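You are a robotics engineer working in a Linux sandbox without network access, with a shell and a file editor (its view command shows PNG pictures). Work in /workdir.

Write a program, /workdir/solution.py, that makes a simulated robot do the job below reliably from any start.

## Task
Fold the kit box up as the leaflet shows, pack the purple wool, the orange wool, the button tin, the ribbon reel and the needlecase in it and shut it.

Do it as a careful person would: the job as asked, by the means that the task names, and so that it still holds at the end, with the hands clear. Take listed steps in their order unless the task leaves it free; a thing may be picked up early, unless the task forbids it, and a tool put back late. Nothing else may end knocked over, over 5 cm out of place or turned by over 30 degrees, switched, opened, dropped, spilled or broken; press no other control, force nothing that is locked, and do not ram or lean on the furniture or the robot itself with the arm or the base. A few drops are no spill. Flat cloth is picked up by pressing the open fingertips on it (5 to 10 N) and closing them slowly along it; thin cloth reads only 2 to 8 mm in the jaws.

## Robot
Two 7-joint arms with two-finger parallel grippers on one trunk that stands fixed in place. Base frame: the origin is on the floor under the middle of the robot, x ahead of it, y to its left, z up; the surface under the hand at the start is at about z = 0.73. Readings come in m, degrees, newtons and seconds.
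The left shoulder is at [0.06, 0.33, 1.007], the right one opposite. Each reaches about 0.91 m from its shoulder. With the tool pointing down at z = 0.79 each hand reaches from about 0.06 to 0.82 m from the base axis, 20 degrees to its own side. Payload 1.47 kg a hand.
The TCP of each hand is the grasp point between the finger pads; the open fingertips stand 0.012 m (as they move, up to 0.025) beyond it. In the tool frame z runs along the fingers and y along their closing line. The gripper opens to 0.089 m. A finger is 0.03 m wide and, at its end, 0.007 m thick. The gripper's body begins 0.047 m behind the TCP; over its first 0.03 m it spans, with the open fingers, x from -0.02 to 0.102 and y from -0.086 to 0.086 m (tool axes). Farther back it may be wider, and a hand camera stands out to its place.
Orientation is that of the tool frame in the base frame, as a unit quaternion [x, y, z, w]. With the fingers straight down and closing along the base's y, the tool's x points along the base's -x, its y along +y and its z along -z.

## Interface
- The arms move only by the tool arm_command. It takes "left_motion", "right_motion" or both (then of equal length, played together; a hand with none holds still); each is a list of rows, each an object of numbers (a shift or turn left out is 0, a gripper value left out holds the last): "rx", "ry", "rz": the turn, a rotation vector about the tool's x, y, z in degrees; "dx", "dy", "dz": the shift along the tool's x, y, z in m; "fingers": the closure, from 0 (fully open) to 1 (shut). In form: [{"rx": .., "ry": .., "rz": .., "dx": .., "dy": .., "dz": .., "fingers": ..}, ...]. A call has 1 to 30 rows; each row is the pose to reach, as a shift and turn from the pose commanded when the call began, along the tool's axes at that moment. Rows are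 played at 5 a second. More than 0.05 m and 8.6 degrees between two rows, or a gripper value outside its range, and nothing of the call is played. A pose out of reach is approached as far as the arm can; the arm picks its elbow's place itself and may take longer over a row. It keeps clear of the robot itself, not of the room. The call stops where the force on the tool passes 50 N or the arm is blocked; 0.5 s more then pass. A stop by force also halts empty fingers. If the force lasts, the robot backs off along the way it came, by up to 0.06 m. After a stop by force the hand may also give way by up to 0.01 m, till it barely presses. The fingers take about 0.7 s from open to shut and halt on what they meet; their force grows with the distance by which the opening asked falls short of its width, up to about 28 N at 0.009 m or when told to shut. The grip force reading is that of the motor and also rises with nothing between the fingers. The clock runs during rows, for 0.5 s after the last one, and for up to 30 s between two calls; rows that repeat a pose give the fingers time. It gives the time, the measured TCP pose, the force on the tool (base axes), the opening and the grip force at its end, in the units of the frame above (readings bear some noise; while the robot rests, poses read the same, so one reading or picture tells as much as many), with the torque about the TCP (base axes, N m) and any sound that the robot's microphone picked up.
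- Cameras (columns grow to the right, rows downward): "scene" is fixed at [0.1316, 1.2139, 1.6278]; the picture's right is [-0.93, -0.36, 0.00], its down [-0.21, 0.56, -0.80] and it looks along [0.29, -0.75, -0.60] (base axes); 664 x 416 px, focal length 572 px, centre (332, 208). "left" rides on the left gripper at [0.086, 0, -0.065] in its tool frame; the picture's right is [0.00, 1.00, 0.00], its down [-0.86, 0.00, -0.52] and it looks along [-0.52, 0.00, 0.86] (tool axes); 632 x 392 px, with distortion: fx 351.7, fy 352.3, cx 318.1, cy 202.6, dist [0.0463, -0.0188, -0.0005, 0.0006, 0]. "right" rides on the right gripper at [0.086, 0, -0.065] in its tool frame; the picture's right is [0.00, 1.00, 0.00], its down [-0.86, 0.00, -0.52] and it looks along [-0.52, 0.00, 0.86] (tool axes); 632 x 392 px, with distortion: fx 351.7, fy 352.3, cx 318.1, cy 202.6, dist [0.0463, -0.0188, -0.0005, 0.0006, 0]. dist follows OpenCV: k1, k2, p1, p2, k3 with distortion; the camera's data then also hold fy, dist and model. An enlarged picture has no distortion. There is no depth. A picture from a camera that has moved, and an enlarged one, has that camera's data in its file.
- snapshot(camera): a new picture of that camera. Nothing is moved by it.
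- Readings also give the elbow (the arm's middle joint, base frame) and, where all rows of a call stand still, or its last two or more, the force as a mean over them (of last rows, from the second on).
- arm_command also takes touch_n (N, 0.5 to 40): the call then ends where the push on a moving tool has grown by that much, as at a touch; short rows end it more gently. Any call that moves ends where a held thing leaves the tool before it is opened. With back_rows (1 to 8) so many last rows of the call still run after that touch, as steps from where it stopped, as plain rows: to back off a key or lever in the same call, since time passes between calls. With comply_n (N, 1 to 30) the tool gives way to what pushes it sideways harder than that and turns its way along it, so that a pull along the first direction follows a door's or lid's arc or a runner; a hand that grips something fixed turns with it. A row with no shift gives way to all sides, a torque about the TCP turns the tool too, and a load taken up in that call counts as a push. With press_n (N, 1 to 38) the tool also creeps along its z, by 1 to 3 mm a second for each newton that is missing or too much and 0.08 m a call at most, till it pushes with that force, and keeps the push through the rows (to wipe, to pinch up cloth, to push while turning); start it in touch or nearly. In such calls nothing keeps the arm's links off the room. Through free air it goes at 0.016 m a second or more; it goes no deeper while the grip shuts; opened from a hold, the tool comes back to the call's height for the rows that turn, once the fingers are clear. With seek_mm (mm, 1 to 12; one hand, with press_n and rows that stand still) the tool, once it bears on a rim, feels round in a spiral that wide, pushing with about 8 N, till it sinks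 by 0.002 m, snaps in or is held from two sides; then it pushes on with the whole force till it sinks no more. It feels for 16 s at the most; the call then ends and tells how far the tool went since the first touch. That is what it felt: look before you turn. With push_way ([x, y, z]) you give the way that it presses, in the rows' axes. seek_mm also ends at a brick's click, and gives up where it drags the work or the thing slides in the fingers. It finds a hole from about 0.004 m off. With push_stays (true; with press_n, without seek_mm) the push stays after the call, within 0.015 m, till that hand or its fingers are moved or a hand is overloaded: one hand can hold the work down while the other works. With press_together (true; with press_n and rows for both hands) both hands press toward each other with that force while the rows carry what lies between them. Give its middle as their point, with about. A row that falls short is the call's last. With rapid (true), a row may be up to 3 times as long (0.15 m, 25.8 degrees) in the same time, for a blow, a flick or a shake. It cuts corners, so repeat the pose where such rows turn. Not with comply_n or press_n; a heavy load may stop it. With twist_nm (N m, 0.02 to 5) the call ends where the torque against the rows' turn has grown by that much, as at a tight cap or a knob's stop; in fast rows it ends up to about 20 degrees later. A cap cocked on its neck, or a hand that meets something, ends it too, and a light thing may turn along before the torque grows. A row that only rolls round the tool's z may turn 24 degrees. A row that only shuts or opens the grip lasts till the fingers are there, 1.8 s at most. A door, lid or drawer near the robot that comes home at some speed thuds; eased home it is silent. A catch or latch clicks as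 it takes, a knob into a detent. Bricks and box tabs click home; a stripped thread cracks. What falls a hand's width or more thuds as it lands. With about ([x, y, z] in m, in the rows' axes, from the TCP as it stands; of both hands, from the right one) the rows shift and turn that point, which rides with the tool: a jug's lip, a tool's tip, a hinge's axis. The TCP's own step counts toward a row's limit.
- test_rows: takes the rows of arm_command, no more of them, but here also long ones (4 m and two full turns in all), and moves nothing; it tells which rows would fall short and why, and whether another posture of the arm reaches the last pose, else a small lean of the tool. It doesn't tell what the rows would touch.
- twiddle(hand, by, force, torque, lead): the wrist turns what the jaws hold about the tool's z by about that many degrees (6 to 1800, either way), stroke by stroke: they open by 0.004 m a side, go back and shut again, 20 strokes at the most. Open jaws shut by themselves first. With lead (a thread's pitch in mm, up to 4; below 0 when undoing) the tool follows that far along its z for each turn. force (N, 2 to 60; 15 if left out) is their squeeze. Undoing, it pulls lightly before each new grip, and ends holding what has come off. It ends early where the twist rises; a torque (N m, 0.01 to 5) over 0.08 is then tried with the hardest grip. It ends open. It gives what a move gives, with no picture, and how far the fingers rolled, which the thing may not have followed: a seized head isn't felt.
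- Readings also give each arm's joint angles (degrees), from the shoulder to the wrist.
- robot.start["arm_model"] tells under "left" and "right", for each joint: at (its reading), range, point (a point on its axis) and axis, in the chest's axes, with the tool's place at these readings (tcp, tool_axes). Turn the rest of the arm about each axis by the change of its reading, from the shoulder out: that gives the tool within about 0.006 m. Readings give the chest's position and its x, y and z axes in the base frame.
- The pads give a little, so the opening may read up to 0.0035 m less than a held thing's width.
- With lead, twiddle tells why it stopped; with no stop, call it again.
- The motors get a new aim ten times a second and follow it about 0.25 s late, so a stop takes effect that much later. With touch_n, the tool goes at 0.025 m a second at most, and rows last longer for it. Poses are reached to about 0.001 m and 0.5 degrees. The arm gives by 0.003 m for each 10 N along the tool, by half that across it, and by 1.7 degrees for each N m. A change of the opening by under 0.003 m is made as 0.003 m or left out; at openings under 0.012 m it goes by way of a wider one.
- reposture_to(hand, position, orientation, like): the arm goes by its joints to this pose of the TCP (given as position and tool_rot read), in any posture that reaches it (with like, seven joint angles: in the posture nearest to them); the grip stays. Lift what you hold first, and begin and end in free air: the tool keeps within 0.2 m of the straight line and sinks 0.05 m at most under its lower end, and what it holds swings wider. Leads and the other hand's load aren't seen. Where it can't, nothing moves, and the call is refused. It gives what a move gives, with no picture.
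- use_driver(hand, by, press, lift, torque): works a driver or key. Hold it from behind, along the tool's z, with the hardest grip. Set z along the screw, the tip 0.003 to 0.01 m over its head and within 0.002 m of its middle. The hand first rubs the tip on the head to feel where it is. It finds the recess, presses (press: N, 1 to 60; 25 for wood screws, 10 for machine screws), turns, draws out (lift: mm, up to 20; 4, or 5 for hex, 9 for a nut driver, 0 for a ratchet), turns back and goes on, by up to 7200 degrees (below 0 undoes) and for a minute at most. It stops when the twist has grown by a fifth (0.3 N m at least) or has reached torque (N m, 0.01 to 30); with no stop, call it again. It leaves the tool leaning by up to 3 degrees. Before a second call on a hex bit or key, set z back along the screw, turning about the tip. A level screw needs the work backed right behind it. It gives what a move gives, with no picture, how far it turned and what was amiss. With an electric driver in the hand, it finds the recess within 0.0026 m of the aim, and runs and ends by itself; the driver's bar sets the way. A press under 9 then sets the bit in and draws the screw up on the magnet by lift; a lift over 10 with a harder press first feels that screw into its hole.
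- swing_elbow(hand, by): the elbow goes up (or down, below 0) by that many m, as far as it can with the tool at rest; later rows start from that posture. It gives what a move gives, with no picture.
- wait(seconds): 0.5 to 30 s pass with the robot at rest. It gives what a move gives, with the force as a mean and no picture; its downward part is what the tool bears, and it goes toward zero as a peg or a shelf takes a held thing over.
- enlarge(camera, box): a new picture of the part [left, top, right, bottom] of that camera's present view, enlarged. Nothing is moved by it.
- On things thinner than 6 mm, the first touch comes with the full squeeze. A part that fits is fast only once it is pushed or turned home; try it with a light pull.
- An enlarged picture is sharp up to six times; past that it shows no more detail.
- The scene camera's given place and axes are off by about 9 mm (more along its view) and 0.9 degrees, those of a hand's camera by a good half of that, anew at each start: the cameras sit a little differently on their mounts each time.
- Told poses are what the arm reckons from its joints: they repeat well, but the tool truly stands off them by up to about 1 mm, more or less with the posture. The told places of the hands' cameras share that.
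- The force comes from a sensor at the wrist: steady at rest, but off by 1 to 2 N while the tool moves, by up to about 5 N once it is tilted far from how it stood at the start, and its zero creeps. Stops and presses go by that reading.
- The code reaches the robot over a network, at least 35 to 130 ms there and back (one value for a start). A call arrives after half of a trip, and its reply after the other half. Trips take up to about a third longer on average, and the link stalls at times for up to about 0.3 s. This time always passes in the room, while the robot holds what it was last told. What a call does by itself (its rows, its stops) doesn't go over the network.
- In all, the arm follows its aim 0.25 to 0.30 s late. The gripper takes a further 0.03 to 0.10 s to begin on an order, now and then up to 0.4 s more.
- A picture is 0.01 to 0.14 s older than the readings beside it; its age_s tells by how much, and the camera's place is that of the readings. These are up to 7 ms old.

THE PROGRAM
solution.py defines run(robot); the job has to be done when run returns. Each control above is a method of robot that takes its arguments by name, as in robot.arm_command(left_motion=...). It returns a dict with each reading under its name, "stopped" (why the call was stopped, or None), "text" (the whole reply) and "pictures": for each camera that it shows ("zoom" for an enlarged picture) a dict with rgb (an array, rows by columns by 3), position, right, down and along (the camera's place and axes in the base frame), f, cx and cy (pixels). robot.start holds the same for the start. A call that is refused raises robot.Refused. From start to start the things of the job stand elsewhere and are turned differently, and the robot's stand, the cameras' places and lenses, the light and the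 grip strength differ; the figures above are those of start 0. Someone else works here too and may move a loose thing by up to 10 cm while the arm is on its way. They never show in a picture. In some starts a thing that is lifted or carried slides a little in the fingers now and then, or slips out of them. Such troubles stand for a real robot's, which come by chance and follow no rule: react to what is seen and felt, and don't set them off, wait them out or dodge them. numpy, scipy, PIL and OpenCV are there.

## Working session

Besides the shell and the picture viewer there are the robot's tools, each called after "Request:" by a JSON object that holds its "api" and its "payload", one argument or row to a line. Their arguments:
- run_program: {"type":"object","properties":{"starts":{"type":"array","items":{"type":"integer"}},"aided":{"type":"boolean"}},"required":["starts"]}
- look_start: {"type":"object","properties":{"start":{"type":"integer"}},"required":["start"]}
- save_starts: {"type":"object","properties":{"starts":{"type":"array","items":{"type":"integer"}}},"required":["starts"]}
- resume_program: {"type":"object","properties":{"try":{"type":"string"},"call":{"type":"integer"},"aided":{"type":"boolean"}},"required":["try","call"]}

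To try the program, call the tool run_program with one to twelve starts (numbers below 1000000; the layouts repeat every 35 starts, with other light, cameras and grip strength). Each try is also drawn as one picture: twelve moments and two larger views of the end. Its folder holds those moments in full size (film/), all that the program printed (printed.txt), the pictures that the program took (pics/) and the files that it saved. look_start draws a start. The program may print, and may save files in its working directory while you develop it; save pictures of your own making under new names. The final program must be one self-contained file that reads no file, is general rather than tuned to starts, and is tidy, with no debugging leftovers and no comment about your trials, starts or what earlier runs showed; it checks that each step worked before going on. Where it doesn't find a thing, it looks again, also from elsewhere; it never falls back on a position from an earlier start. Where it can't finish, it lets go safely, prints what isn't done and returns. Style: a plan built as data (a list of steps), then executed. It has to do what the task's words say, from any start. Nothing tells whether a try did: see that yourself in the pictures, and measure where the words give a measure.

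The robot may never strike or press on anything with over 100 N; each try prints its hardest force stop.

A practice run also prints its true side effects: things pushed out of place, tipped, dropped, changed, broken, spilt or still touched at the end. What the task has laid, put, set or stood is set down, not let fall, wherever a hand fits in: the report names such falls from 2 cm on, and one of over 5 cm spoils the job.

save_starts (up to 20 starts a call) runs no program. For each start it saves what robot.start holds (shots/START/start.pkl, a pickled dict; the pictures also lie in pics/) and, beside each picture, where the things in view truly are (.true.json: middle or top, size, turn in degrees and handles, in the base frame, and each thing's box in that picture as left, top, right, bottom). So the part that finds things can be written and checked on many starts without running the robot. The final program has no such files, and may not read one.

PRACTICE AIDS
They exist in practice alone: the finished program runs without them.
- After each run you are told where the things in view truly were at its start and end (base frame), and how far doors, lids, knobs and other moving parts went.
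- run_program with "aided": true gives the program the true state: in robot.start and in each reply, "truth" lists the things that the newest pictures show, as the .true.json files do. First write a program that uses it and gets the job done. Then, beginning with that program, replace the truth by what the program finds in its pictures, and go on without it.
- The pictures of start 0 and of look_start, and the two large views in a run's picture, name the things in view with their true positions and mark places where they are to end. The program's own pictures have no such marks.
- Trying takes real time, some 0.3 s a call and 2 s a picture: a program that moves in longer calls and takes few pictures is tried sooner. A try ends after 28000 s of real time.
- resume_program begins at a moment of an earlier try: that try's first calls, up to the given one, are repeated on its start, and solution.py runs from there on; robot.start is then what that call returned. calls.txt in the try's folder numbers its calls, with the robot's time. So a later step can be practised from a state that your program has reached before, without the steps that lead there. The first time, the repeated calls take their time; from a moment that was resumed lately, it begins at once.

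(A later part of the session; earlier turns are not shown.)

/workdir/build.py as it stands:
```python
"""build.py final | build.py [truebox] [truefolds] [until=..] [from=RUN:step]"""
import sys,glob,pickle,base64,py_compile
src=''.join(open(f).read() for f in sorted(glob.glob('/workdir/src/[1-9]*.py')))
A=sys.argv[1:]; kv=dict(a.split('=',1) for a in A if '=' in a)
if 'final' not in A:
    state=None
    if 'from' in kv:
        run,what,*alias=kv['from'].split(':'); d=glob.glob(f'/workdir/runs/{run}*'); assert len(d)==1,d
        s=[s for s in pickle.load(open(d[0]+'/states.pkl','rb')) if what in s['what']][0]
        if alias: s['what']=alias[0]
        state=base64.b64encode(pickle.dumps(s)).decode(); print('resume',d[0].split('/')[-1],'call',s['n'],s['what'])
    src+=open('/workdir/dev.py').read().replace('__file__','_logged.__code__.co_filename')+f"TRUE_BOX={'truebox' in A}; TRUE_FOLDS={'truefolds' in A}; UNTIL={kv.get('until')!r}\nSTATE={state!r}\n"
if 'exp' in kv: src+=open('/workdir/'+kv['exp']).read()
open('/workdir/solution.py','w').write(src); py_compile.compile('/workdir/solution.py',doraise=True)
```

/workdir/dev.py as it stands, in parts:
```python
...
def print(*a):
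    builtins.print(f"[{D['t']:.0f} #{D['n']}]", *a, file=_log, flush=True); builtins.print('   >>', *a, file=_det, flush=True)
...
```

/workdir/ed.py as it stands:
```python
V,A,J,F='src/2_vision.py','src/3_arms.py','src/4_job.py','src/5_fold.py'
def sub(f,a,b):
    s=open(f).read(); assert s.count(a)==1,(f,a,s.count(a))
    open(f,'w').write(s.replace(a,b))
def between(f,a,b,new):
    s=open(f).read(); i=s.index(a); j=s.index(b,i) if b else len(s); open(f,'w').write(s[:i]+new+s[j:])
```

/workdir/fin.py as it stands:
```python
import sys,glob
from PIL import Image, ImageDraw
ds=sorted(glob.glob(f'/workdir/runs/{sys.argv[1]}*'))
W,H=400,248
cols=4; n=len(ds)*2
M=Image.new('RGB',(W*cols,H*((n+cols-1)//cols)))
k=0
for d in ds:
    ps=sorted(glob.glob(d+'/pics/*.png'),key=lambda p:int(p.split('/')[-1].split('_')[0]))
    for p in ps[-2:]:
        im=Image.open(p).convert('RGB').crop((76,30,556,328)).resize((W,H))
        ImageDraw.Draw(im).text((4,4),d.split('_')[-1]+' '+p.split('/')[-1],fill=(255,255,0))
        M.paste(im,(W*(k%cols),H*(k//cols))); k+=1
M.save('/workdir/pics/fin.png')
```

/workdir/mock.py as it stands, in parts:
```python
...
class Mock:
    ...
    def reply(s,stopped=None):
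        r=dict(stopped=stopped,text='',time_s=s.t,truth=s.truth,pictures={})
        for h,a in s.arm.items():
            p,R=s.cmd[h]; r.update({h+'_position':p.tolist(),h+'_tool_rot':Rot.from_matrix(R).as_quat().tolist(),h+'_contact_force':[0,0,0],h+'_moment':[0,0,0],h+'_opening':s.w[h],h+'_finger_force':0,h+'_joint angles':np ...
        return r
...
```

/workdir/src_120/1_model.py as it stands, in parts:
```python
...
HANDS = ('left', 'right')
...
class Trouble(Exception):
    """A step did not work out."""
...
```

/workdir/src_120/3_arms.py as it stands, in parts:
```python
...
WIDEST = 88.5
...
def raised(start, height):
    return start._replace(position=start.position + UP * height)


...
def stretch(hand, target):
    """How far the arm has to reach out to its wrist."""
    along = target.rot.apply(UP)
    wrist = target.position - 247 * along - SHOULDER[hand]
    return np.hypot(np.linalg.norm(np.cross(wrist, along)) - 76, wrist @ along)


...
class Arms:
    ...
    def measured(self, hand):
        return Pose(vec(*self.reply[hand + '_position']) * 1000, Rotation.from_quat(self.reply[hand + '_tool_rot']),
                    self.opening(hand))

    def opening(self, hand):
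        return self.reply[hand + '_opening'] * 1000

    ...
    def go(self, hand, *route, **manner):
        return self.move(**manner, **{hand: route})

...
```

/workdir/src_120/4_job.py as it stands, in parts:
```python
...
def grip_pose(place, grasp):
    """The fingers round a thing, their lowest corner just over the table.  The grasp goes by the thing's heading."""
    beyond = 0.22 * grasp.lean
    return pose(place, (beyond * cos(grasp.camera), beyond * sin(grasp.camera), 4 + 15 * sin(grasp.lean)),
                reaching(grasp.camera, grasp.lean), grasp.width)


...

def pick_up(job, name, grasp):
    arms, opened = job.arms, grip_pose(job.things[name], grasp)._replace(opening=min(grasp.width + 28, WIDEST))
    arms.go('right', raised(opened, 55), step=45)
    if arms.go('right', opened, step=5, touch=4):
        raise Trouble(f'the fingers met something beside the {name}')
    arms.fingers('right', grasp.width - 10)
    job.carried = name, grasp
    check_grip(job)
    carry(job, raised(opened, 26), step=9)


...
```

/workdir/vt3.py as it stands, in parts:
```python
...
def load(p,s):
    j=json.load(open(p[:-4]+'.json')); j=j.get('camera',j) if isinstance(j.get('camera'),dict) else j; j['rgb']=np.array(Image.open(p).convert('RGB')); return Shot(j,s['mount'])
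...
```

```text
truly, at the start (base frame, m): kit box middle [0.582, 0.168, 0.731], turned -1.0 degrees; purple wool middle [0.721, -0.167, 0.739], turned -151.0 degrees; kit box inside top [0.582, 0.17, 0.733], turned -1.0 degrees; orange wool middle [0.59, -0.181, 0.739], turned 147.0 degrees; button tin middle [0.704, -0.083, 0.739], turned 28.0 degrees; ribbon reel middle [0.859, -0.07, 0.738], turned -125.0 degrees; needlecase middle [0.439, -0.026, 0.738], turned -103.0 degrees; kit box left side middle [0.461, 0.171, 0.731], turned to 0.0 degrees (shut 90.0, open 0.0); kit box left back ear middle [0.464, 0.272, 0.731], turned to 0.0 degrees (shut 90.0, open 0.0); kit box back wall middle [0.584, 0.269, 0.731], turned to -0.0 degrees (shut 90.0, open 0.0); kit box left front ear middle [0.458, 0.069, 0.731], turned to -0.0 degrees (shut 90.0, open 0.0); kit box left lid wing middle [0.476, 0.371, 0.731], turned to 0.0 degrees (shut 90.0, open 0.0); kit box front wall middle [0.579, 0.067, 0.731], turned to -0.0 degrees (shut 90.0, open 0.0); kit box lid middle [0.587, 0.365, 0.731], turned to 0.0 degrees (shut 90.0, open 0.0); kit box wall top middle [0.579, 0.039, 0.731], turned to -0.0 degrees (shut 90.0, open 0.0); kit box right side middle [0.703, 0.165, 0.731], turned to 0.0 degrees (shut 90.0, open 0.0)
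truly, at the end (base frame, m): kit box middle [0.477, 0.162, 0.731], turned -4.0 degrees; kit box inside top [0.477, 0.164, 0.733], turned -4.0 degrees; button tin middle [0.505, 0.201, 0.742], turned -86.0 degrees; ribbon reel middle [0.438, 0.202, 0.741], turned 124.0 degrees; needlecase middle [0.532, 0.136, 0.741], turned 86.0 degrees; kit box left back ear middle [0.413, 0.24, 0.756], turned to 89.4 degrees (shut 90.0, open 0.0); kit box back wall middle [0.482, 0.24, 0.756], turned to 87.3 degrees (shut 90.0, open 0.0); kit box left lid wing middle [0.386, 0.172, 0.763], turned to 89.6 degrees (shut 90.0, open 0.0); kit box lid middle [0.478, 0.169, 0.781], turned to 91.9 degrees (shut 90.0, open 0.0); kit box left side middle [0.381, 0.168, 0.756], turned to 89.9 degrees (shut 90.0, open 0.0); kit box right back ear middle [0.551, 0.231, 0.756], turned to 89.4 degrees (shut 90.0, open 0.0); kit box wall top middle [0.472, 0.089, 0.781], turned to 88.1 degrees (shut 90.0, open 0.0); kit box front wall middle [0.472, 0.085, 0.756], turned to 89.4 degrees (shut 90.0, open 0.0); kit box left front ear middle [0.405, 0.093, 0.756], turned to 89.6 degrees (shut 90.0, open 0.0); kit box lid flap middle [0.473, 0.097, 0.762], turned to 87.6 degrees (shut 90.0, open 0.0); kit box inner wall middle [0.473, 0.092, 0.757], turned to 91.0 degrees (shut 90.0, open 0.0)
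truly, parts that move: kit box left side turns from 90 (shut) to 0 (open) degrees: 0 at the start, 0 to 161.6 on the way, 89.9 at the end; kit box left back ear turns from 90 (shut) to 0 (open) degrees: 0 at the start, -78.9 to 151 on the way, 89.4 at the end; kit box back wall turns from 90 (shut) to 0 (open) degrees: -0 at the start, -0 to 90.5 on the way, 87.3 at the end; kit box left front ear turns from 90 (shut) to 0 (open) degrees: -0 at the start, -78.8 to 152.5 on the way, 89.6 at the end; kit box left lid wing turns from 90 (shut) to 0 (open) degrees: 0 at the start, 0 to 172 on the way, 89.6 at the end; kit box front wall turns from 90 (shut) to 0 (open) degrees: -0 at the start, -0 to 90.6 on the way, 89.4 at the end; kit box lid turns from 90 (shut) to 0 (open) degrees: 0 at the start, -2.7 to 91.9 on the way, 91.9 at the end; kit box wall top turns from 90 (shut) to 0 (open) degrees: -0 at the start, -0 to 98.2 on the way, 88.1 at the end
The box is folded, packed and shut.

start 33532: the program ran to its end; ended at 874 s after 475 calls; force stops 0; side effects: none; picture: runs/130_start33532/film.png
truly, at the start (base frame, m): kit box middle [0.525, 0.236, 0.731], turned 50.0 degrees; purple wool middle [0.468, -0.051, 0.739], turned 132.0 degrees; kit box inside top [0.524, 0.237, 0.733], turned 50.0 degrees; orange wool middle [0.583, 0.0, 0.739], turned -117.0 degrees; button tin middle [0.75, -0.182, 0.739], turned 124.0 degrees; ribbon reel middle [0.706, -0.006, 0.738], turned -78.0 degrees; needlecase middle [0.858, -0.062, 0.738], turned -150.0 degrees; kit box left side middle [0.447, 0.143, 0.731], turned to 0.0 degrees (shut 90.0, open 0.0); kit box left back ear middle [0.37, 0.207, 0.731], turned to 0.0 degrees (shut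 90.0, open 0.0); kit box back wall middle [0.447, 0.301, 0.731], turned to -0.0 degrees (shut 90.0, open 0.0); kit box left front ear middle [0.526, 0.077, 0.731], turned to -0.0 degrees (shut 90.0, open 0.0); kit box left lid wing middle [0.3, 0.279, 0.731], turned to 0.0 degrees (shut 90.0, open 0.0); kit box lid middle [0.374, 0.362, 0.731], turned to 0.0 degrees (shut 90.0, open 0.0); kit box front wall middle [0.603, 0.171, 0.731], turned to -0.0 degrees (shut 90.0, open 0.0); kit box wall top middle [0.624, 0.153, 0.731], turned to -0.0 degrees (shut 90.0, open 0.0); kit box right side middle [0.603, 0.329, 0.731], turned to 0.0 degrees (shut 90.0, open 0.0)
truly, at the end (base frame, m): kit box middle [0.48, 0.167, 0.731], turned -3.0 degrees; purple wool middle [0.429, 0.141, 0.742], turned 87.0 degrees; kit box inside top [0.48, 0.169, 0.733], turned -3.0 degrees; orange wool middle [0.486, 0.137, 0.742], turned 87.0 degrees; ribbon reel middle [0.438, 0.205, 0.741], turned 163.0 degrees; needlecase middle [0.533, 0.143, 0.741], turned 87.0 degrees; kit box left back ear middle [0.415, 0.244, 0.756], turned to 89.5 degrees (shut 90.0, open 0.0); kit box back wall middle [0.484, 0.244, 0.756], turned to 87.4 degrees (shut 90.0, open 0.0); kit box left lid wing middle [0.388, 0.175, 0.761], turned to 89.6 degrees (shut 90.0, open 0.0); kit box lid middle [0.48, 0.174, 0.78], turned to 93.0 degrees (shut 90.0, open 0.0); kit box left side middle [0.384, 0.171, 0.756], turned to 90.3 degrees (shut 90.0, open 0.0); kit box right back ear middle [0.552, 0.237, 0.756], turned to 89.4 degrees (shut 90.0, open 0.0); kit box wall top middle [0.476, 0.093, 0.781], turned to 90.2 degrees (shut 90.0, open 0.0); kit box front wall middle [0.476, 0.09, 0.756], turned to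 89.4 degrees (shut 90.0, open 0.0); kit box left front ear middle [0.409, 0.097, 0.756], turned to 89.6 degrees (shut 90.0, open 0.0); kit box inner wall middle [0.476, 0.097, 0.756], turned to 88.9 degrees (shut 90.0, open 0.0)
truly, parts that move: kit box left side turns from 90 (shut) to 0 (open) degrees: 0 at the start, 0 to 161.7 on the way, 90.3 at the end; kit box left back ear turns from 90 (shut) to 0 (open) degrees: 0 at the start, -78.8 to 153.7 on the way, 89.5 at the end; kit box back wall turns from 90 (shut) to 0 (open) degrees: -0 at the start, -0 to 90.5 on the way, 87.4 at the end; kit box left front ear turns from 90 (shut) to 0 (open) degrees: -0 at the start, -78.9 to 154.7 on the way, 89.6 at the end; kit box left lid wing turns from 90 (shut) to 0 (open) degrees: 0 at the start, 0 to 172 on the way, 89.6 at the end; kit box lid turns from 90 (shut) to 0 (open) degrees: 0 at the start, -2.7 to 93 on the way, 93 at the end; kit box front wall turns from 90 (shut) to 0 (open) degrees: -0 at the start, -0 to 90.7 on the way, 89.4 at the end; kit box wall top turns from 90 (shut) to 0 (open) degrees: -0 at the start, -0 to 98 on the way, 90.2 at the end
make room for folding: the orange wool is not in the grip
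The box is folded, packed and shut.
```

```bash
cd /workdir && python3 fin.py 130 && python3 - <<'E'
from PIL import Image
im=Image.open('pics/fin.png'); im.resize((im.width*3//4,im.height*3//4)).save('pics/fin_s.png')
E
ls runs/130_start31426/pics | grep png | sort -n | tail -32 | xargs; awk 'NR>=380' runs/130_start31426/calls.txt | grep -v arm_command | paste - - - -
```

```text
397_right.png 400_right.png 412_right.png 415_right.png 418_right.png 419_right.png 423_right.png 426_right.png 436_right.png 440_right.png 441_right.png 445_right.png 448_right.png 458_right.png 461_right.png 462_right.png 466_right.png 470_right.png 480_right.png 483_right.png 484_right.png 488_right.png 491_right.png 504_right.png 517_right.png 520_right.png 524_right.png 525_right.png 538_right.png 540_right.png 542_right.png 564_right.png
386 704.1 s reposture_to	388 705.2 s snapshot	389 709.7 s reposture_to	391 711.2 s snapshot
392 711.3 s snapshot	394 715.5 s reposture_to	396 716.5 s snapshot	397 718.9 s reposture_to
399 720.3 s snapshot	407 734.0 s reposture_to	409 735.0 s snapshot	410 739.6 s reposture_to
412 741.1 s snapshot	413 741.2 s snapshot	415 745.3 s reposture_to	417 746.3 s snapshot
418 748.6 s reposture_to	420 750.0 s snapshot	428 764.3 s reposture_to	430 765.3 s snapshot
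431 769.8 s reposture_to	433 771.4 s snapshot	434 771.5 s snapshot	436 775.5 s reposture_to
438 776.5 s snapshot	439 778.9 s reposture_to	441 781.1 s snapshot	451 800.6 s reposture_to
453 802.2 s snapshot	466 826.5 s snapshot	469 829.0 s snapshot	470 832.5 s reposture_to
472 833.9 s snapshot	473 834.0 s snapshot	486 857.7 s snapshot	488 859.3 s snapshot
490 861.0 s snapshot	491 864.1 s reposture_to	511 911.3 s snapshot	513 916.8 s reposture_to
```

View /workdir/pics/fin_s.png

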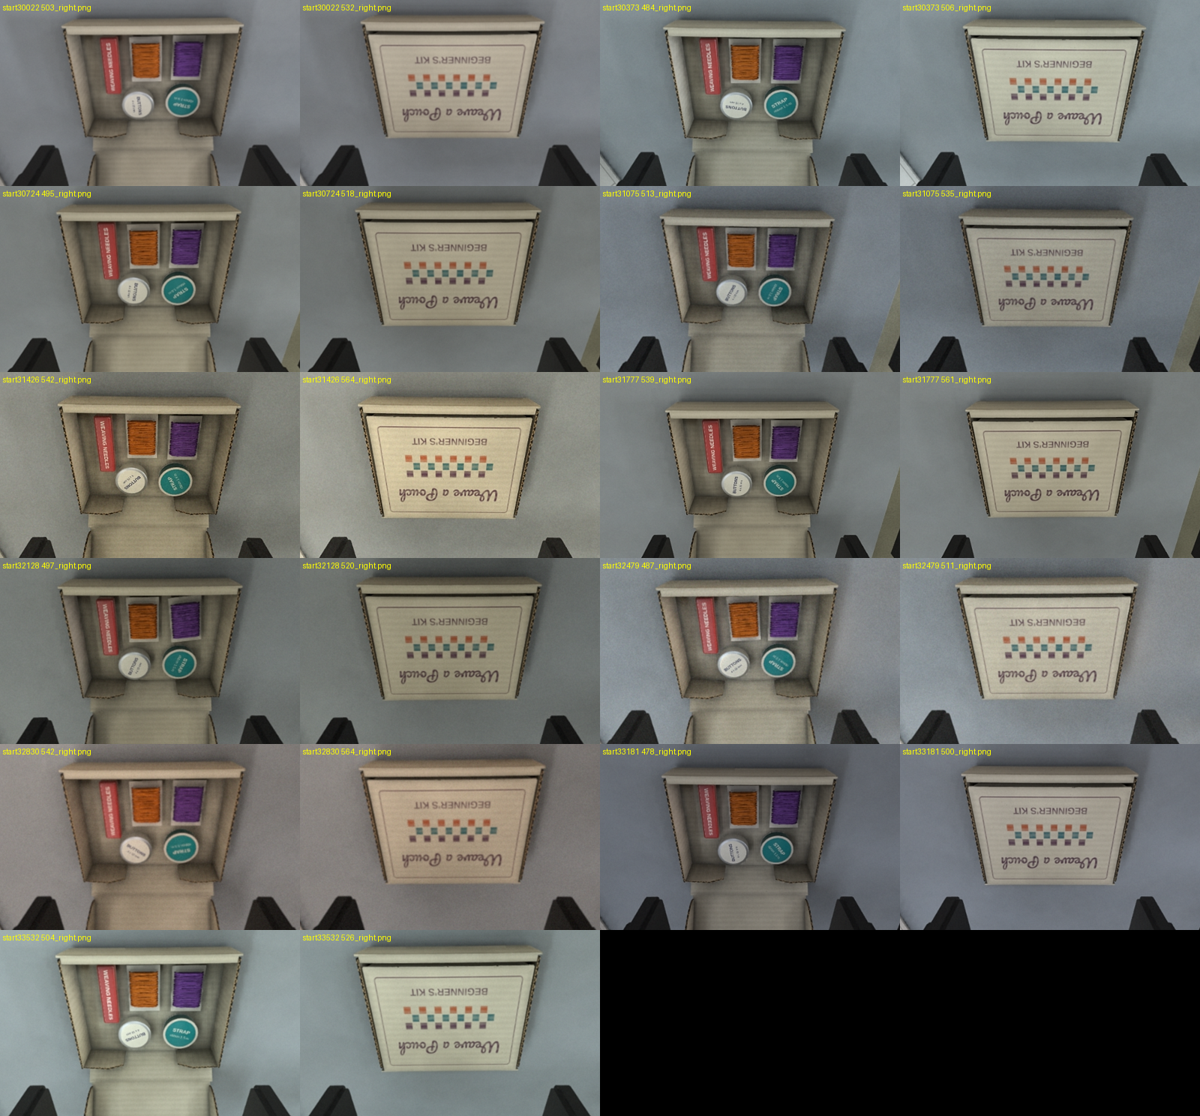

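```bash
cd /workdir && python3 build.py "until=pack the needlecase" && python3 - <<'E'
from PIL import Image, ImageDraw
d='runs/130_start31426/pics/'
ns=[418,423,426,440,445,448,461,466,470,483,488,491]
M=Image.new('RGB',(4*380,3*236))
for k,n in enumerate(ns):
    im=Image.open(f'{d}{n}_right.png').convert('RGB').resize((380,236)); ImageDraw.Draw(im).text((4,4),str(n),fill=(255,255,0)); M.paste(im,(380*(k%4),236*(k//4)))
M.save('pics/reel.png')
E
```

```text
(no output)
```

Request:
{"api": "run_program", "payload": {
  "starts": [31426],
  "aided": true
}}

```text
start 31426: the program ran to its end; ended at 748 s after 412 calls; force stops 0; side effects: none; picture: runs/131_start31426/film.png
truly, at the start (base frame, m): kit box middle [0.542, 0.173, 0.731], turned -9.0 degrees; purple wool middle [0.663, -0.231, 0.739], turned -154.0 degrees; kit box inside top [0.542, 0.175, 0.733], turned -9.0 degrees; orange wool middle [0.558, -0.1, 0.739], turned 34.0 degrees; button tin middle [0.712, -0.144, 0.739], turned 148.0 degrees; ribbon reel middle [0.898, -0.157, 0.738], turned 34.0 degrees; needlecase middle [0.406, -0.138, 0.738], turned -177.0 degrees; kit box left front ear middle [0.406, 0.091, 0.731], turned to -0.0 degrees (shut 90.0, open 0.0); kit box left side middle [0.422, 0.192, 0.731], turned to 0.0 degrees (shut 90.0, open 0.0); kit box front wall middle [0.526, 0.073, 0.731], turned to -0.0 degrees (shut 90.0, open 0.0); kit box wall top middle [0.522, 0.046, 0.731], turned to -0.0 degrees (shut 90.0, open 0.0); kit box inner wall middle [0.517, 0.019, 0.731], turned to -0.0 degrees (shut 90.0, open 0.0); kit box left back ear middle [0.438, 0.291, 0.731], turned to 0.0 degrees (shut 90.0, open 0.0); kit box back wall middle [0.557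, 0.273, 0.731], turned to -0.0 degrees (shut 90.0, open 0.0); kit box right front ear middle [0.645, 0.053, 0.731], turned to -0.0 degrees (shut 90.0, open 0.0); kit box right side middle [0.661, 0.154, 0.731], turned to 0.0 degrees (shut 90.0, open 0.0)
truly, at the end (base frame, m): kit box middle [0.483, 0.17, 0.731], turned -3.0 degrees; purple wool middle [0.436, 0.146, 0.742], turned 87.0 degrees; kit box inside top [0.483, 0.172, 0.733], turned -3.0 degrees; orange wool middle [0.492, 0.142, 0.742], turned -92.0 degrees; button tin middle [0.509, 0.208, 0.742], turned 35.0 degrees; ribbon reel middle [0.444, 0.21, 0.741], turned -69.0 degrees; needlecase middle [0.406, -0.138, 0.738], turned -177.0 degrees; kit box lid flap middle [0.495, 0.397, 0.869], turned to 58.1 degrees (shut 90.0, open 0.0); kit box wall top middle [0.479, 0.097, 0.78], turned to 91.9 degrees (shut 90.0, open 0.0); kit box left lid wing middle [0.4, 0.338, 0.822], turned to 89.9 degrees (shut 90.0, open 0.0); kit box inner wall middle [0.48, 0.1, 0.756], turned to 87.3 degrees (shut 90.0, open 0.0); kit box front wall middle [0.479, 0.093, 0.756], turned to 89.4 degrees (shut 90.0, open 0.0); kit box right front ear middle [0.547, 0.093, 0.756], turned to 89.6 degrees (shut 90.0, open 0.0); kit box left front ear middle [0.412, 0.1, 0.756], turned to 89.6 degrees (shut 90.0, open 0.0); kit box right side middle [0.58, 0.165, 0.756], turned to 89.9 degrees (shut 90.0, open 0.0); kit box left side middle [0.387, 0.175, 0.756], turned to 90.1 degrees (shut 90.0, open 0.0)
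truly, parts that move: kit box left front ear turns from 90 (shut) to 0 (open) degrees: -0 at the start, -78.9 to 150.1 on the way, 89.6 at the end; kit box left side turns from 90 (shut) to 0 (open) degrees: 0 at the start, 0 to 161.6 on the way, 90.1 at the end; kit box front wall turns from 90 (shut) to 0 (open) degrees: -0 at the start, -0.2 to 90.6 on the way, 89.4 at the end; kit box wall top turns from 90 (shut) to 0 (open) degrees: -0 at the start, -0 to 98 on the way, 91.9 at the end; kit box inner wall turns from 90 (shut) to 0 (open) degrees: -0 at the start, -0 to 109.3 on the way, 87.3 at the end; kit box left back ear turns from 90 (shut) to 0 (open) degrees: 0 at the start, -78.8 to 152.3 on the way, 86.1 at the end; kit box back wall turns from 90 (shut) to 0 (open) degrees: -0 at the start, -0 to 90.5 on the way, 38.3 at the end; kit box right front ear turns from 90 (shut) to 0 (open) degrees: -0 at the start, -78.9 to 154.5 on the way, 89.6 at the end
```

View /workdir/pics/reel.png

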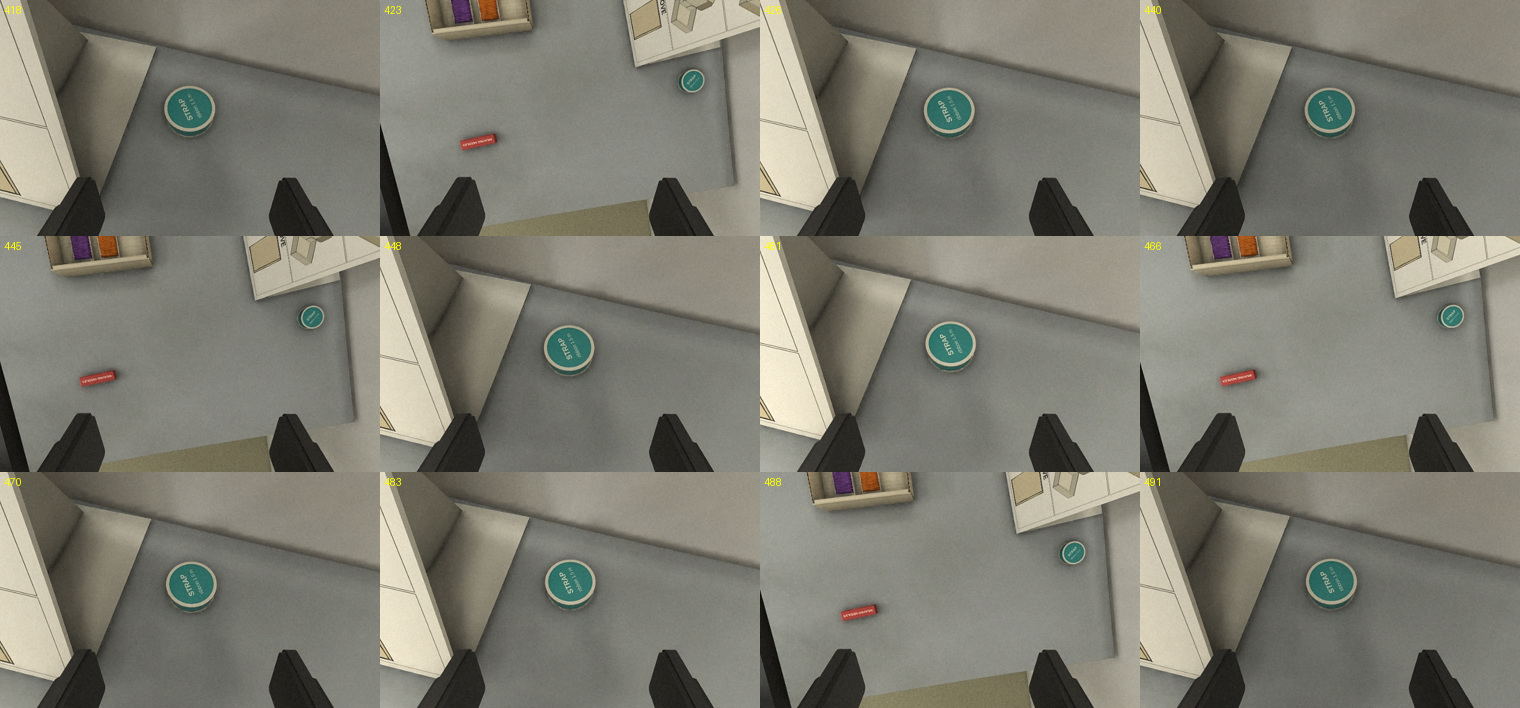

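```bash
cd /workdir && awk '/== pack the ribbon reel/,0' runs/131_start31426/detail.txt | grep -v "fit \|box " | cut -c1-190; python3 - <<'E'
import pickle,numpy as np,glob,json
for c in pickle.load(open('runs/131_start31426/paths.pkl','rb')):
    if 'ribbon' in (c['step'] or '') and 'right' in c['paths'] and c['after']['right'][0][0]>750: print(c['n'],c['who'][:2],np.round(c['after']['right'][0]),np.round(c['paths']['right'][-1][0]),np.round(c['q']['right']))
E
sed -n 410,470p runs/130_start31426/calls.txt | paste - - - - -; cat src/1_model.py | sed -n 1,60p
```

```text
   >> == pack the ribbon reel (cpu 36)
#373 689.0 travel:526<pack:830 w88.9
#374 690.0 travel:526<look_at_box:581 w88.6
#375 690.0 look:443<look_at_box:582
   >>   thing ribbon reel None 
#376 693.4 swing:516<travel:524
#377 694.9 travel:526<approach:712 w88.6
#378 694.9 look:443<approach:713
   >>   thing ribbon reel [ 895. -156.    0.] err(-1.4 2.8 -34.0)
#379 694.9 look:443<pack:834
   >>   thing ribbon reel None 
#380 696.5 rise:507<swing:513 w88.6
#381 699.1 swing:516<travel:524
#382 700.1 travel:526<survey:655 w88.6
#383 700.1 look:443<survey:656
#384 702.6 swing:516<travel:524
#385 704.0 travel:526<approach:712 R(1 -1 -1) w88.6
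#386 704.0 look:443<approach:713
   >>   thing ribbon reel [ 895. -156.    0.] err(-2.0 2.9 -34.0)
#387 705.2 pick_up:731<put_aside:796 R(0 -1 -1) w78.4
#388 708.0 pick_up:732<put_aside:796 w78.4
#389 709.8 fingers:497<pick_up:734 w49.7 RIB[897 -155 9 y35 t0]
#390 711.0 carry:742<pick_up:737 R(0 -0 -1) w49.7 RIB[897 -155 33 y35 t0]
#391 713.4 carry:742<put_aside:800 R(0 -1 -1) w49.7 RIB[723 -170 34 y37 t0]
#392 715.6 set_down:749<put_aside:801 w49.7 RIB[724 -170 9 y37 t0] STOP row 8 (right hand): the force on the tool changed by as much as 
#393 717.0 fingers:497<set_down:752 w69.6
#394 718.4 rise:507<set_down:754 R(0 -1 -1) w69.6
#395 719.8 rise:507<swing:513 w69.6
#396 722.8 swing:516<travel:524
#397 724.3 travel:526<approach:712 w88.9
#398 724.3 look:443<approach:713
   >>   thing ribbon reel [ 722. -168.    0.] err(0.0 2.5 -37.0)
#399 725.4 pick_up:731<pack:839 w78.8
#400 728.2 pick_up:732<pack:839 w78.8
#401 730.0 fingers:497<pick_up:734 w49.7
#402 731.2 carry:742<pick_up:737 R(1 -1 -1) w49.7 RIB[723 -169 34 y38 t0]
#403 734.9 carry:742<pack:844 w49.7 RIB[436 38 33 y-69 t0]
#404 735.9 carry:742<pack:844 w49.7 RIB[436 38 71 y-69 t0]
#405 737.9 carry:742<pack:845 w49.7 RIB[-41 38 72 y-69 t0]
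#406 741.9 set_down:749<pack:846 w49.7 RIB[-41 38 11 y-69 t0] STOP row 17 (right hand): the force on the tool changed by as much as
#407 743.3 fingers:497<set_down:752 w56.3 BUT[24 39 12 y35 t0]
#408 744.9 rise:507<set_down:754 w56.3
#409 746.3 rise:507<travel:525 w56.3
#410 747.5 travel:526<look_at_box:581 w88.9
#411 747.5 look:443<look_at_box:582
   >>   thing ribbon reel [445. 211.   0.] err(-0.9 1.3 69.0)
   >> end e--=90 s-=90 fro=89 top=92 inn=87 e-+=86 bac=38 e+-=90 s+=90 w-=90 lid=-1 fla=58 w+=90 e++=86
377 ['travel', 'approach'] [ 804. -177.  838.] [ 805. -177.  838.] [  1.  48.   7.  87. -51.  -0.  43.]
380 ['rise', 'swing'] [ 804. -177.  960.] [ 805. -177.  960.] [-11.  38.  26.  88. -44.  15.  31.]
385 ['travel', 'approach'] [ 803. -176.  822.] [ 803. -176.  822.] [ -7.  59.  38.  88.  45. -29. -67.]
387 ['pick_up', 'put_aside'] [ 889. -157.  813.] [ 888. -157.  814.] [ 22.  72. -11.  54.  61.   0. -49.]
388 ['pick_up', 'put_aside'] [ 890. -157.  760.] [ 888. -157.  759.] [ 20.  82.  -8.  45.  60.  -2. -49.]
389 ['fingers', 'pick_up'] [ 889. -157.  760.] [ 888. -157.  759.] [ 20.  81.  -8.  45.  60.  -2. -49.]
390 ['carry', 'pick_up'] [ 889. -157.  785.] [ 888. -157.  785.] [ 21.  77.  -8.  50.  60.  -2. -49.]
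410 739.6 s reposture_to	411 741.1 s arm_command	412 741.1 s snapshot	413 741.2 s snapshot	414 742.8 s arm_command
415 745.3 s reposture_to	416 746.2 s arm_command	417 746.3 s snapshot	418 748.6 s reposture_to	419 750.0 s arm_command
420 750.0 s snapshot	421 751.1 s arm_command	422 754.5 s arm_command	423 755.8 s arm_command	424 757.8 s arm_command
425 759.0 s arm_command	426 760.1 s arm_command	427 761.2 s arm_command	428 764.3 s reposture_to	429 765.2 s arm_command
430 765.3 s snapshot	431 769.8 s reposture_to	432 771.4 s arm_command	433 771.4 s snapshot	434 771.5 s snapshot
435 773.3 s arm_command	436 775.5 s reposture_to	437 776.5 s arm_command	438 776.5 s snapshot	439 778.9 s reposture_to
440 781.0 s arm_command	441 781.1 s snapshot	442 782.4 s arm_command	443 785.3 s arm_command	444 787.1 s arm_command
445 789.0 s arm_command	446 791.4 s arm_command	447 793.7 s arm_command	448 795.1 s arm_command	449 796.5 s arm_command
450 797.9 s arm_command	451 800.6 s reposture_to	452 802.1 s arm_command	453 802.2 s snapshot	454 803.4 s arm_command
455 806.1 s arm_command	456 807.9 s arm_command	457 809.1 s arm_command	458 812.6 s arm_command	459 813.8 s arm_command
460 815.8 s arm_command	461 819.9 s arm_command	462 821.2 s arm_command	463 822.7 s arm_command	464 824.3 s arm_command
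465 826.4 s arm_command	466 826.5 s snapshot	467 828.0 s arm_command	468 829.0 s arm_command	469 829.0 s snapshot
470 832.5 s reposture_to				
"""Folds the kit box, packs the five things into it and shuts it.

Lengths are in mm and angles in degrees.  The box frame has its origin on the table under the
middle of the box's base; u runs along the front wall, v from the front wall to the lid, z up.
"""
import re
from collections import namedtuple
from contextlib import suppress

import cv2
import numpy as np
from scipy.optimize import least_squares
from scipy.spatial.transform import Rotation

TABLE = 730.0
CARD = 3.0
HANDS = ('left', 'right')
SHOULDER = {'left': np.array([60.0, 330.0, 1007.0]), 'right': np.array([60.0, -330.0, 1007.0])}
UP = np.array([0.0, 0.0, 1.0])


class Trouble(Exception):
    """A step did not work out."""


def vec(*values):
    return np.array(values, float)


def sin(angle):
    return np.sin(np.radians(angle))


def cos(angle):
    return np.cos(np.radians(angle))


def bearing(d):
    return float(np.degrees(np.arctan2(d[1], d[0])))


def wrap(angle, span=360.0):
    return (angle + span / 2) % span - span / 2


def spin(angle):
    return Rotation.from_euler('z', angle, degrees=True)


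class Frame:
    """A place and a heading on the table."""

    def __init__(self, x, y, yaw):
        self.origin, self.yaw, self.rot = vec(x, y, TABLE), float(yaw), spin(yaw)

    def out(self, local):
        return self.origin + self.rot.apply(np.array(local, float))

    def into(self, world):
        return self.rot.inv().apply(world - self.origin)
```

```bash
cd /workdir && sed -n 345,409p runs/130_start31426/calls.txt | paste - - - - - - | sed 's/arm_command/a/g; s/reposture_to/REP/g; s/snapshot/SNAP/g'; cat > solution.py <<'E'
def run(robot):
    s = robot.start
    print('\n'.join(l for l in s['text'].split('\n') if not l.startswith(('left', 'chest'))))
    print([(t['name'], t['centre']) for t in s.get('truth', []) if 'kit box' not in t['name']])
E
```

```text
345 645.2 s SNAP	346 645.3 s SNAP	347 646.9 s a	348 649.6 s REP	349 650.6 s a	350 650.7 s SNAP
351 653.1 s REP	352 654.6 s a	353 654.7 s SNAP	354 656.6 s a	355 660.1 s a	356 661.9 s a
357 663.3 s a	358 665.0 s a	359 666.2 s a	360 667.1 s a	361 668.3 s a	362 671.9 s REP
363 673.1 s a	364 673.1 s SNAP	365 676.7 s REP	366 678.0 s a	367 678.1 s SNAP	368 679.1 s a
369 681.1 s a	370 681.1 s SNAP	371 681.2 s SNAP	372 682.8 s a	373 686.5 s REP	374 687.5 s a
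375 687.5 s SNAP	376 689.9 s REP	377 691.2 s a	378 691.3 s SNAP	379 692.7 s a	380 694.4 s a
381 695.8 s a	382 697.3 s a	383 698.5 s a	384 699.5 s a	385 700.6 s a	386 704.1 s REP
387 705.1 s a	388 705.2 s SNAP	389 709.7 s REP	390 711.2 s a	391 711.2 s SNAP	392 711.3 s SNAP
393 713.1 s a	394 715.5 s REP	395 716.5 s a	396 716.5 s SNAP	397 718.9 s REP	398 720.3 s a
399 720.3 s SNAP	400 721.6 s a	401 724.2 s a	402 725.6 s a	403 727.2 s a	404 728.3 s a
405 729.3 s a	406 730.5 s a	407 734.0 s REP	408 735.0 s a	409 735.0 s SNAP	
```

Request:
{"api": "resume_program", "payload": {
  "try": "130_start31426",
  "call": 401,
  "aided": true
}}

```text
start 31426: the program ran to its end; ended at 724 s after 0 calls; force stops 0; side effects: none; picture: runs/132_start31426/film.png
truly, at the start (base frame, m): kit box middle [0.542, 0.173, 0.731], turned -9.0 degrees; purple wool middle [0.663, -0.231, 0.739], turned -154.0 degrees; kit box inside top [0.542, 0.175, 0.733], turned -9.0 degrees; orange wool middle [0.558, -0.1, 0.739], turned 34.0 degrees; button tin middle [0.712, -0.144, 0.739], turned 148.0 degrees; ribbon reel middle [0.898, -0.157, 0.738], turned 34.0 degrees; needlecase middle [0.406, -0.138, 0.738], turned -177.0 degrees; kit box left front ear middle [0.406, 0.091, 0.731], turned to -0.0 degrees (shut 90.0, open 0.0); kit box left side middle [0.422, 0.192, 0.731], turned to 0.0 degrees (shut 90.0, open 0.0); kit box front wall middle [0.526, 0.073, 0.731], turned to -0.0 degrees (shut 90.0, open 0.0); kit box wall top middle [0.522, 0.046, 0.731], turned to -0.0 degrees (shut 90.0, open 0.0); kit box inner wall middle [0.517, 0.019, 0.731], turned to -0.0 degrees (shut 90.0, open 0.0); kit box left back ear middle [0.438, 0.291, 0.731],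 turned to 0.0 degrees (shut 90.0, open 0.0); kit box back wall middle [0.557, 0.273, 0.731], turned to -0.0 degrees (shut 90.0, open 0.0); kit box right front ear middle [0.645, 0.053, 0.731], turned to -0.0 degrees (shut 90.0, open 0.0); kit box right side middle [0.661, 0.154, 0.731], turned to 0.0 degrees (shut 90.0, open 0.0)
truly, at the end (base frame, m): kit box middle [0.483, 0.169, 0.731], turned -2.0 degrees; purple wool middle [0.436, 0.145, 0.742], turned 88.0 degrees; kit box inside top [0.484, 0.171, 0.733], turned -2.0 degrees; orange wool middle [0.492, 0.141, 0.742], turned -92.0 degrees; button tin middle [0.508, 0.206, 0.742], turned 40.0 degrees; ribbon reel middle [0.909, -0.083, 0.738], turned 40.0 degrees; needlecase middle [0.406, -0.138, 0.738], turned -177.0 degrees; kit box lid flap middle [0.492, 0.392, 0.872], turned to 61.8 degrees (shut 90.0, open 0.0); kit box left lid wing middle [0.398, 0.334, 0.824], turned to 89.8 degrees (shut 90.0, open 0.0); kit box lid middle [0.49, 0.34, 0.807], turned to -0.1 degrees (shut 90.0, open 0.0); leaflet middle [0.877, 0.194, 0.863], turned -87.0 degrees; kit box right lid wing middle [0.582, 0.327, 0.824], turned to 89.8 degrees (shut 90.0, open 0.0); kit box left back ear middle [0.417, 0.247, 0.756], turned to 87.4 degrees (shut 90.0, open 0.0); kit box back wall middle [0.487, 0.265, 0.747], turned to 38.8 degrees (shut 90.0, open 0.0); kit box left side middle [0.387, 0.173, 0.756], turned to 89.9 degrees (shut 90.0, open 0.0); kit box right back ear middle [0.555, 0.242, 0.756], turned to 85.9 degrees (shut 90.0, open 0.0)
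truly, parts that move: kit box left front ear turns from 90 (shut) to 0 (open) degrees: -0 at the start, -78.9 to 151.4 on the way, 89.6 at the end; kit box left side turns from 90 (shut) to 0 (open) degrees: 0 at the start, 0 to 161.6 on the way, 89.9 at the end; kit box front wall turns from 90 (shut) to 0 (open) degrees: -0 at the start, -0.2 to 90.6 on the way, 89.4 at the end; kit box wall top turns from 90 (shut) to 0 (open) degrees: -0 at the start, -0 to 97.9 on the way, 90.9 at the end; kit box inner wall turns from 90 (shut) to 0 (open) degrees: -0 at the start, -0 to 109.5 on the way, 88.3 at the end; kit box left back ear turns from 90 (shut) to 0 (open) degrees: 0 at the start, -78.9 to 154.5 on the way, 87.4 at the end; kit box back wall turns from 90 (shut) to 0 (open) degrees: -0 at the start, -0 to 90.5 on the way, 38.8 at the end; kit box right front ear turns from 90 (shut) to 0 (open) degrees: -0 at the start, -78.9 to 154.3 on the way, 89.6 at the end
time_s: 724.2
right_position: [0.897, -0.0852, 0.7682]
right_tool_rot: [0.88, 0.122, 0.454, -0.066]
right_contact_force: [0.0, -1.4, -2.8]
right_moment: [0.2, -0.24, 0.13]
right_opening: 0.0784
right_finger_force: 0.1
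right_joint angles: [23.9, 93.6, -25.9, 24.9, 47.9, 10.1, -20.7]
right_elbow: [0.334, -0.2339, 0.9412]
right joints allow a turn about the tool's z of: [200.0, -190.0]
stopped in row 10 (right hand): the force on the tool changed by as much as was asked; the commanded pose now lies on the row's line, as far along as the tool got
[('purple wool', [0.436, 0.145, 0.742]), ('orange wool', [0.492, 0.141, 0.742]), ('button tin', [0.508, 0.206, 0.742]), ('ribbon reel', [0.909, -0.083, 0.738]), ('needlecase', [0.406, -0.138, 0.738]), ('leaflet', [0.877, 0.194, 0.863])]
```

```bash
cd /workdir && cp -r src src_124 && python3 - <<'E'
from ed import *
sub(J,'''def pick_up(job, name, grasp):
    arms, opened = job.arms, grip_pose(job.things[name], grasp)._replace(opening=min(grasp.width + 28, WIDEST))
    arms.go('right', raised(opened, 55), step=45)
    if arms.go('right', opened, step=5, touch=4):
        raise Trouble(f'the fingers met something beside the {name}')
''','''def lower_fingers(arms, target):
    """A stretched arm can be stopped with nothing in its way, so the fingers go on for as long as they gain ground."""
    short = np.inf
    while short > 4:
        with suppress(Trouble):
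            arms.go('right', target, step=5, touch=4)
        before, short = short, np.linalg.norm(arms.aim['right'].position - target.position)
        if short > max(4, before - 3):
            raise Trouble('the fingers cannot get down to the table')


def pick_up(job, name, grasp):
    arms, opened = job.arms, grip_pose(job.things[name], grasp)._replace(opening=min(grasp.width + 28, WIDEST))
    arms.go('right', raised(opened, 55), step=45)
    lower_fingers(arms, opened)
''')
E
cat > x.py <<'E'
_J2 = Job
def Job(robot):
    job = _J2(robot)
    for h in HANDS: job.arms.aim[h] = job.arms.measured(h)._replace(opening=min(job.arms.opening(h), WIDEST))
    return job
_pu = pick_up
COUNT = [0]
def pick_up(job, name, grasp):
    print('grasp', grasp, round(stretch('right', grip_pose(job.things[name], grasp))))
    if grasp.lean > 30 and COUNT[0] < 6:
        COUNT[0] += 1
        arms, opened = job.arms, grip_pose(job.things[name], grasp)._replace(opening=min(grasp.width + 28, WIDEST))
        try:
            arms.go('right', raised(opened, 55), step=45)
            lower_fingers(arms, opened)
            print('down', np.round(arms.measured('right').position - opened.position), arms.reply['right_joint angles'])
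        except Trouble as t: print('FAILED', t, np.round(arms.measured('right').position - opened.position), arms.reply['right_joint angles'])
        raise Trouble('again')
    return _pu(job, name, grasp)
ATTEMPTS = 9
E
python3 build.py "until=pack the needlecase" "from=131:pack the ribbon reel" exp=x.py
```

```text
resume 131_start31426 call 372 pack the ribbon reel
```

Request:
{"api": "resume_program", "payload": {
  "try": "130_start31426",
  "call": 385,
  "aided": true
}}

```text
start 31426: the program ran to its end; ended at 949 s after 168 calls; force stops 0; side effects: none; picture: runs/133_start31426/film.png
truly, at the start (base frame, m): kit box middle [0.542, 0.173, 0.731], turned -9.0 degrees; purple wool middle [0.663, -0.231, 0.739], turned -154.0 degrees; kit box inside top [0.542, 0.175, 0.733], turned -9.0 degrees; orange wool middle [0.558, -0.1, 0.739], turned 34.0 degrees; button tin middle [0.712, -0.144, 0.739], turned 148.0 degrees; ribbon reel middle [0.898, -0.157, 0.738], turned 34.0 degrees; needlecase middle [0.406, -0.138, 0.738], turned -177.0 degrees; kit box left front ear middle [0.406, 0.091, 0.731], turned to -0.0 degrees (shut 90.0, open 0.0); kit box left side middle [0.422, 0.192, 0.731], turned to 0.0 degrees (shut 90.0, open 0.0); kit box front wall middle [0.526, 0.073, 0.731], turned to -0.0 degrees (shut 90.0, open 0.0); kit box wall top middle [0.522, 0.046, 0.731], turned to -0.0 degrees (shut 90.0, open 0.0); kit box inner wall middle [0.517, 0.019, 0.731], turned to -0.0 degrees (shut 90.0, open 0.0); kit box left back ear middle [0.438, 0.291, 0.731], turned to 0.0 degrees (shut 90.0, open 0.0); kit box back wall middle [0.557, 0.273, 0.731], turned to -0.0 degrees (shut 90.0, open 0.0); kit box right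 front ear middle [0.645, 0.053, 0.731], turned to -0.0 degrees (shut 90.0, open 0.0); kit box right side middle [0.661, 0.154, 0.731], turned to 0.0 degrees (shut 90.0, open 0.0)
truly, at the end (base frame, m): kit box middle [0.484, 0.17, 0.731], turned -2.0 degrees; purple wool middle [0.436, 0.146, 0.742], turned 88.0 degrees; kit box inside top [0.484, 0.172, 0.733], turned -2.0 degrees; orange wool middle [0.492, 0.141, 0.742], turned -92.0 degrees; button tin middle [0.508, 0.206, 0.742], turned 40.0 degrees; ribbon reel middle [0.442, 0.206, 0.741], turned -67.0 degrees; needlecase middle [0.406, -0.138, 0.738], turned -177.0 degrees; kit box lid flap middle [0.493, 0.393, 0.871], turned to 61.8 degrees (shut 90.0, open 0.0); kit box wall top middle [0.481, 0.096, 0.78], turned to 90.9 degrees (shut 90.0, open 0.0); kit box left lid wing middle [0.398, 0.335, 0.823], turned to 89.8 degrees (shut 90.0, open 0.0); kit box inner wall middle [0.481, 0.1, 0.756], turned to 88.3 degrees (shut 90.0, open 0.0); kit box front wall middle [0.48, 0.093, 0.756], turned to 89.4 degrees (shut 90.0, open 0.0); kit box right front ear middle [0.548, 0.094, 0.756], turned to 89.6 degrees (shut 90.0, open 0.0); kit box left front ear middle [0.413, 0.099, 0.756], turned to 89.6 degrees (shut 90.0, open 0.0); kit box right side middle [0.58, 0.166, 0.756], turned to 89.9 degrees (shut 90.0, open 0.0); kit box left side middle [0.387, 0.174, 0.756], turned to 89.9 degrees (shut 90.0, open 0.0)
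truly, parts that move: kit box left front ear turns from 90 (shut) to 0 (open) degrees: -0 at the start, -78.9 to 151.4 on the way, 89.6 at the end; kit box left side turns from 90 (shut) to 0 (open) degrees: 0 at the start, 0 to 161.6 on the way, 89.9 at the end; kit box front wall turns from 90 (shut) to 0 (open) degrees: -0 at the start, -0.2 to 90.6 on the way, 89.4 at the end; kit box wall top turns from 90 (shut) to 0 (open) degrees: -0 at the start, -0 to 97.9 on the way, 90.9 at the end; kit box inner wall turns from 90 (shut) to 0 (open) degrees: -0 at the start, -0 to 109.5 on the way, 88.3 at the end; kit box left back ear turns from 90 (shut) to 0 (open) degrees: 0 at the start, -78.9 to 154.5 on the way, 87.4 at the end; kit box back wall turns from 90 (shut) to 0 (open) degrees: -0 at the start, -0 to 90.5 on the way, 38.7 at the end; kit box right front ear turns from 90 (shut) to 0 (open) degrees: -0 at the start, -78.9 to 154.3 on the way, 89.6 at the end
```

```bash
cd /workdir && d=$(ls -d runs/133*) && grep -E "lower_fingers|grasp|down|FAILED|carry|reach|ribbon reel:|fingers:.*pick" $d/detail.txt | cut -c1-260
```

```text
   >> grasp Grasp(camera=16.245942189803582, lean=55, width=50) 651
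#391 727.9 lower_fingers:734<pick_up:1499 R(-0 -1 -1) w78.8
   >> down [-3. -0.  1.] [16.4, 93.1, -0.4, 26.2, 0.5, 5.7, 0.2]
   >> pack the ribbon reel: again
   >> grasp Grasp(camera=16.245942189803582, lean=55, width=50) 651
#412 757.6 lower_fingers:734<pick_up:1499 R(0 -1 -1) w78.8
   >> down [-1. -2. -0.] [17.6, 94.0, -4.9, 24.5, 6.9, 6.8, -2.2]
   >> pack the ribbon reel: again
   >> grasp Grasp(camera=16.245942189803582, lean=55, width=50) 651
#433 787.4 lower_fingers:734<pick_up:1499 w78.4
   >> down [-2. -1.  1.] [18.2, 95.2, -7.2, 22.1, 12.8, 8.0, -5.1]
   >> pack the ribbon reel: again
   >> grasp Grasp(camera=16.245942189803582, lean=55, width=50) 651
#454 818.3 lower_fingers:734<pick_up:1499 w78.4
   >> down [-3. -1.  0.] [17.3, 96.3, -4.0, 20.3, 6.9, 8.3, -2.6]
   >> pack the ribbon reel: again
   >> grasp Grasp(camera=16.245942189803582, lean=55, width=50) 651
#475 849.4 lower_fingers:734<pick_up:1499 R(-0 -1 -1) w78.8
   >> down [-2. -1.  1.] [16.7, 94.6, -2.1, 23.3, 1.3, 7.0, 1.0]
   >> pack the ribbon reel: again
   >> grasp Grasp(camera=16.245942189803582, lean=55, width=50) 651
#496 879.3 lower_fingers:734<pick_up:1499 w78.0
   >> down [-2. -2. -0.] [16.9, 93.2, -2.4, 26.1, 2.8, 5.9, -0.2]
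   >> pack the ribbon reel: again
   >> grasp Grasp(camera=16.245942189803582, lean=55, width=50) 651
#517 910.0 lower_fingers:734<pick_up:743 w78.8
#518 911.9 fingers:497<pick_up:744 w49.7
#519 913.1 carry:752<pick_up:747 w49.7 RIB[911 -83 33 y40 t0]
#520 915.5 carry:752<put_aside:810 w49.7 RIB[715 -138 33 y40 t0]
#521 917.7 set_down:759<put_aside:811 w49.7 RIB[716 -139 9 y40 t0] STOP row 8 (right hand): the force on the tool changed by as much as 
#522 919.1 fingers:497<set_down:762 w69.6
#523 920.5 rise:507<set_down:764 w69.6
   >> grasp Grasp(camera=16.294047456598918, lean=0, width=50) 605
#529 930.0 lower_fingers:734<pick_up:743 w78.4
#530 931.8 fingers:497<pick_up:744 w49.7 RIB[715 -137 9 y41 t0]
#531 933.0 carry:752<pick_up:747 w49.7 RIB[715 -137 34 y41 t0]
#532 936.5 carry:752<pack:854 w49.7 RIB[436 34 36 y-67 t1]
#533 937.5 carry:752<pack:854 w49.7 RIB[436 34 74 y-67 t1]
#534 939.5 carry:752<pack:855 w49.7 RIB[-42 36 74 y-67 t0]
#535 943.6 set_down:759<pack:856 w49.7 RIB[-43 35 12 y-67 t0] STOP row 17 (right hand): the force on the tool changed by as much as
#536 945.0 fingers:497<set_down:762 w55.6
#537 946.4 rise:507<set_down:764 w55.6
```

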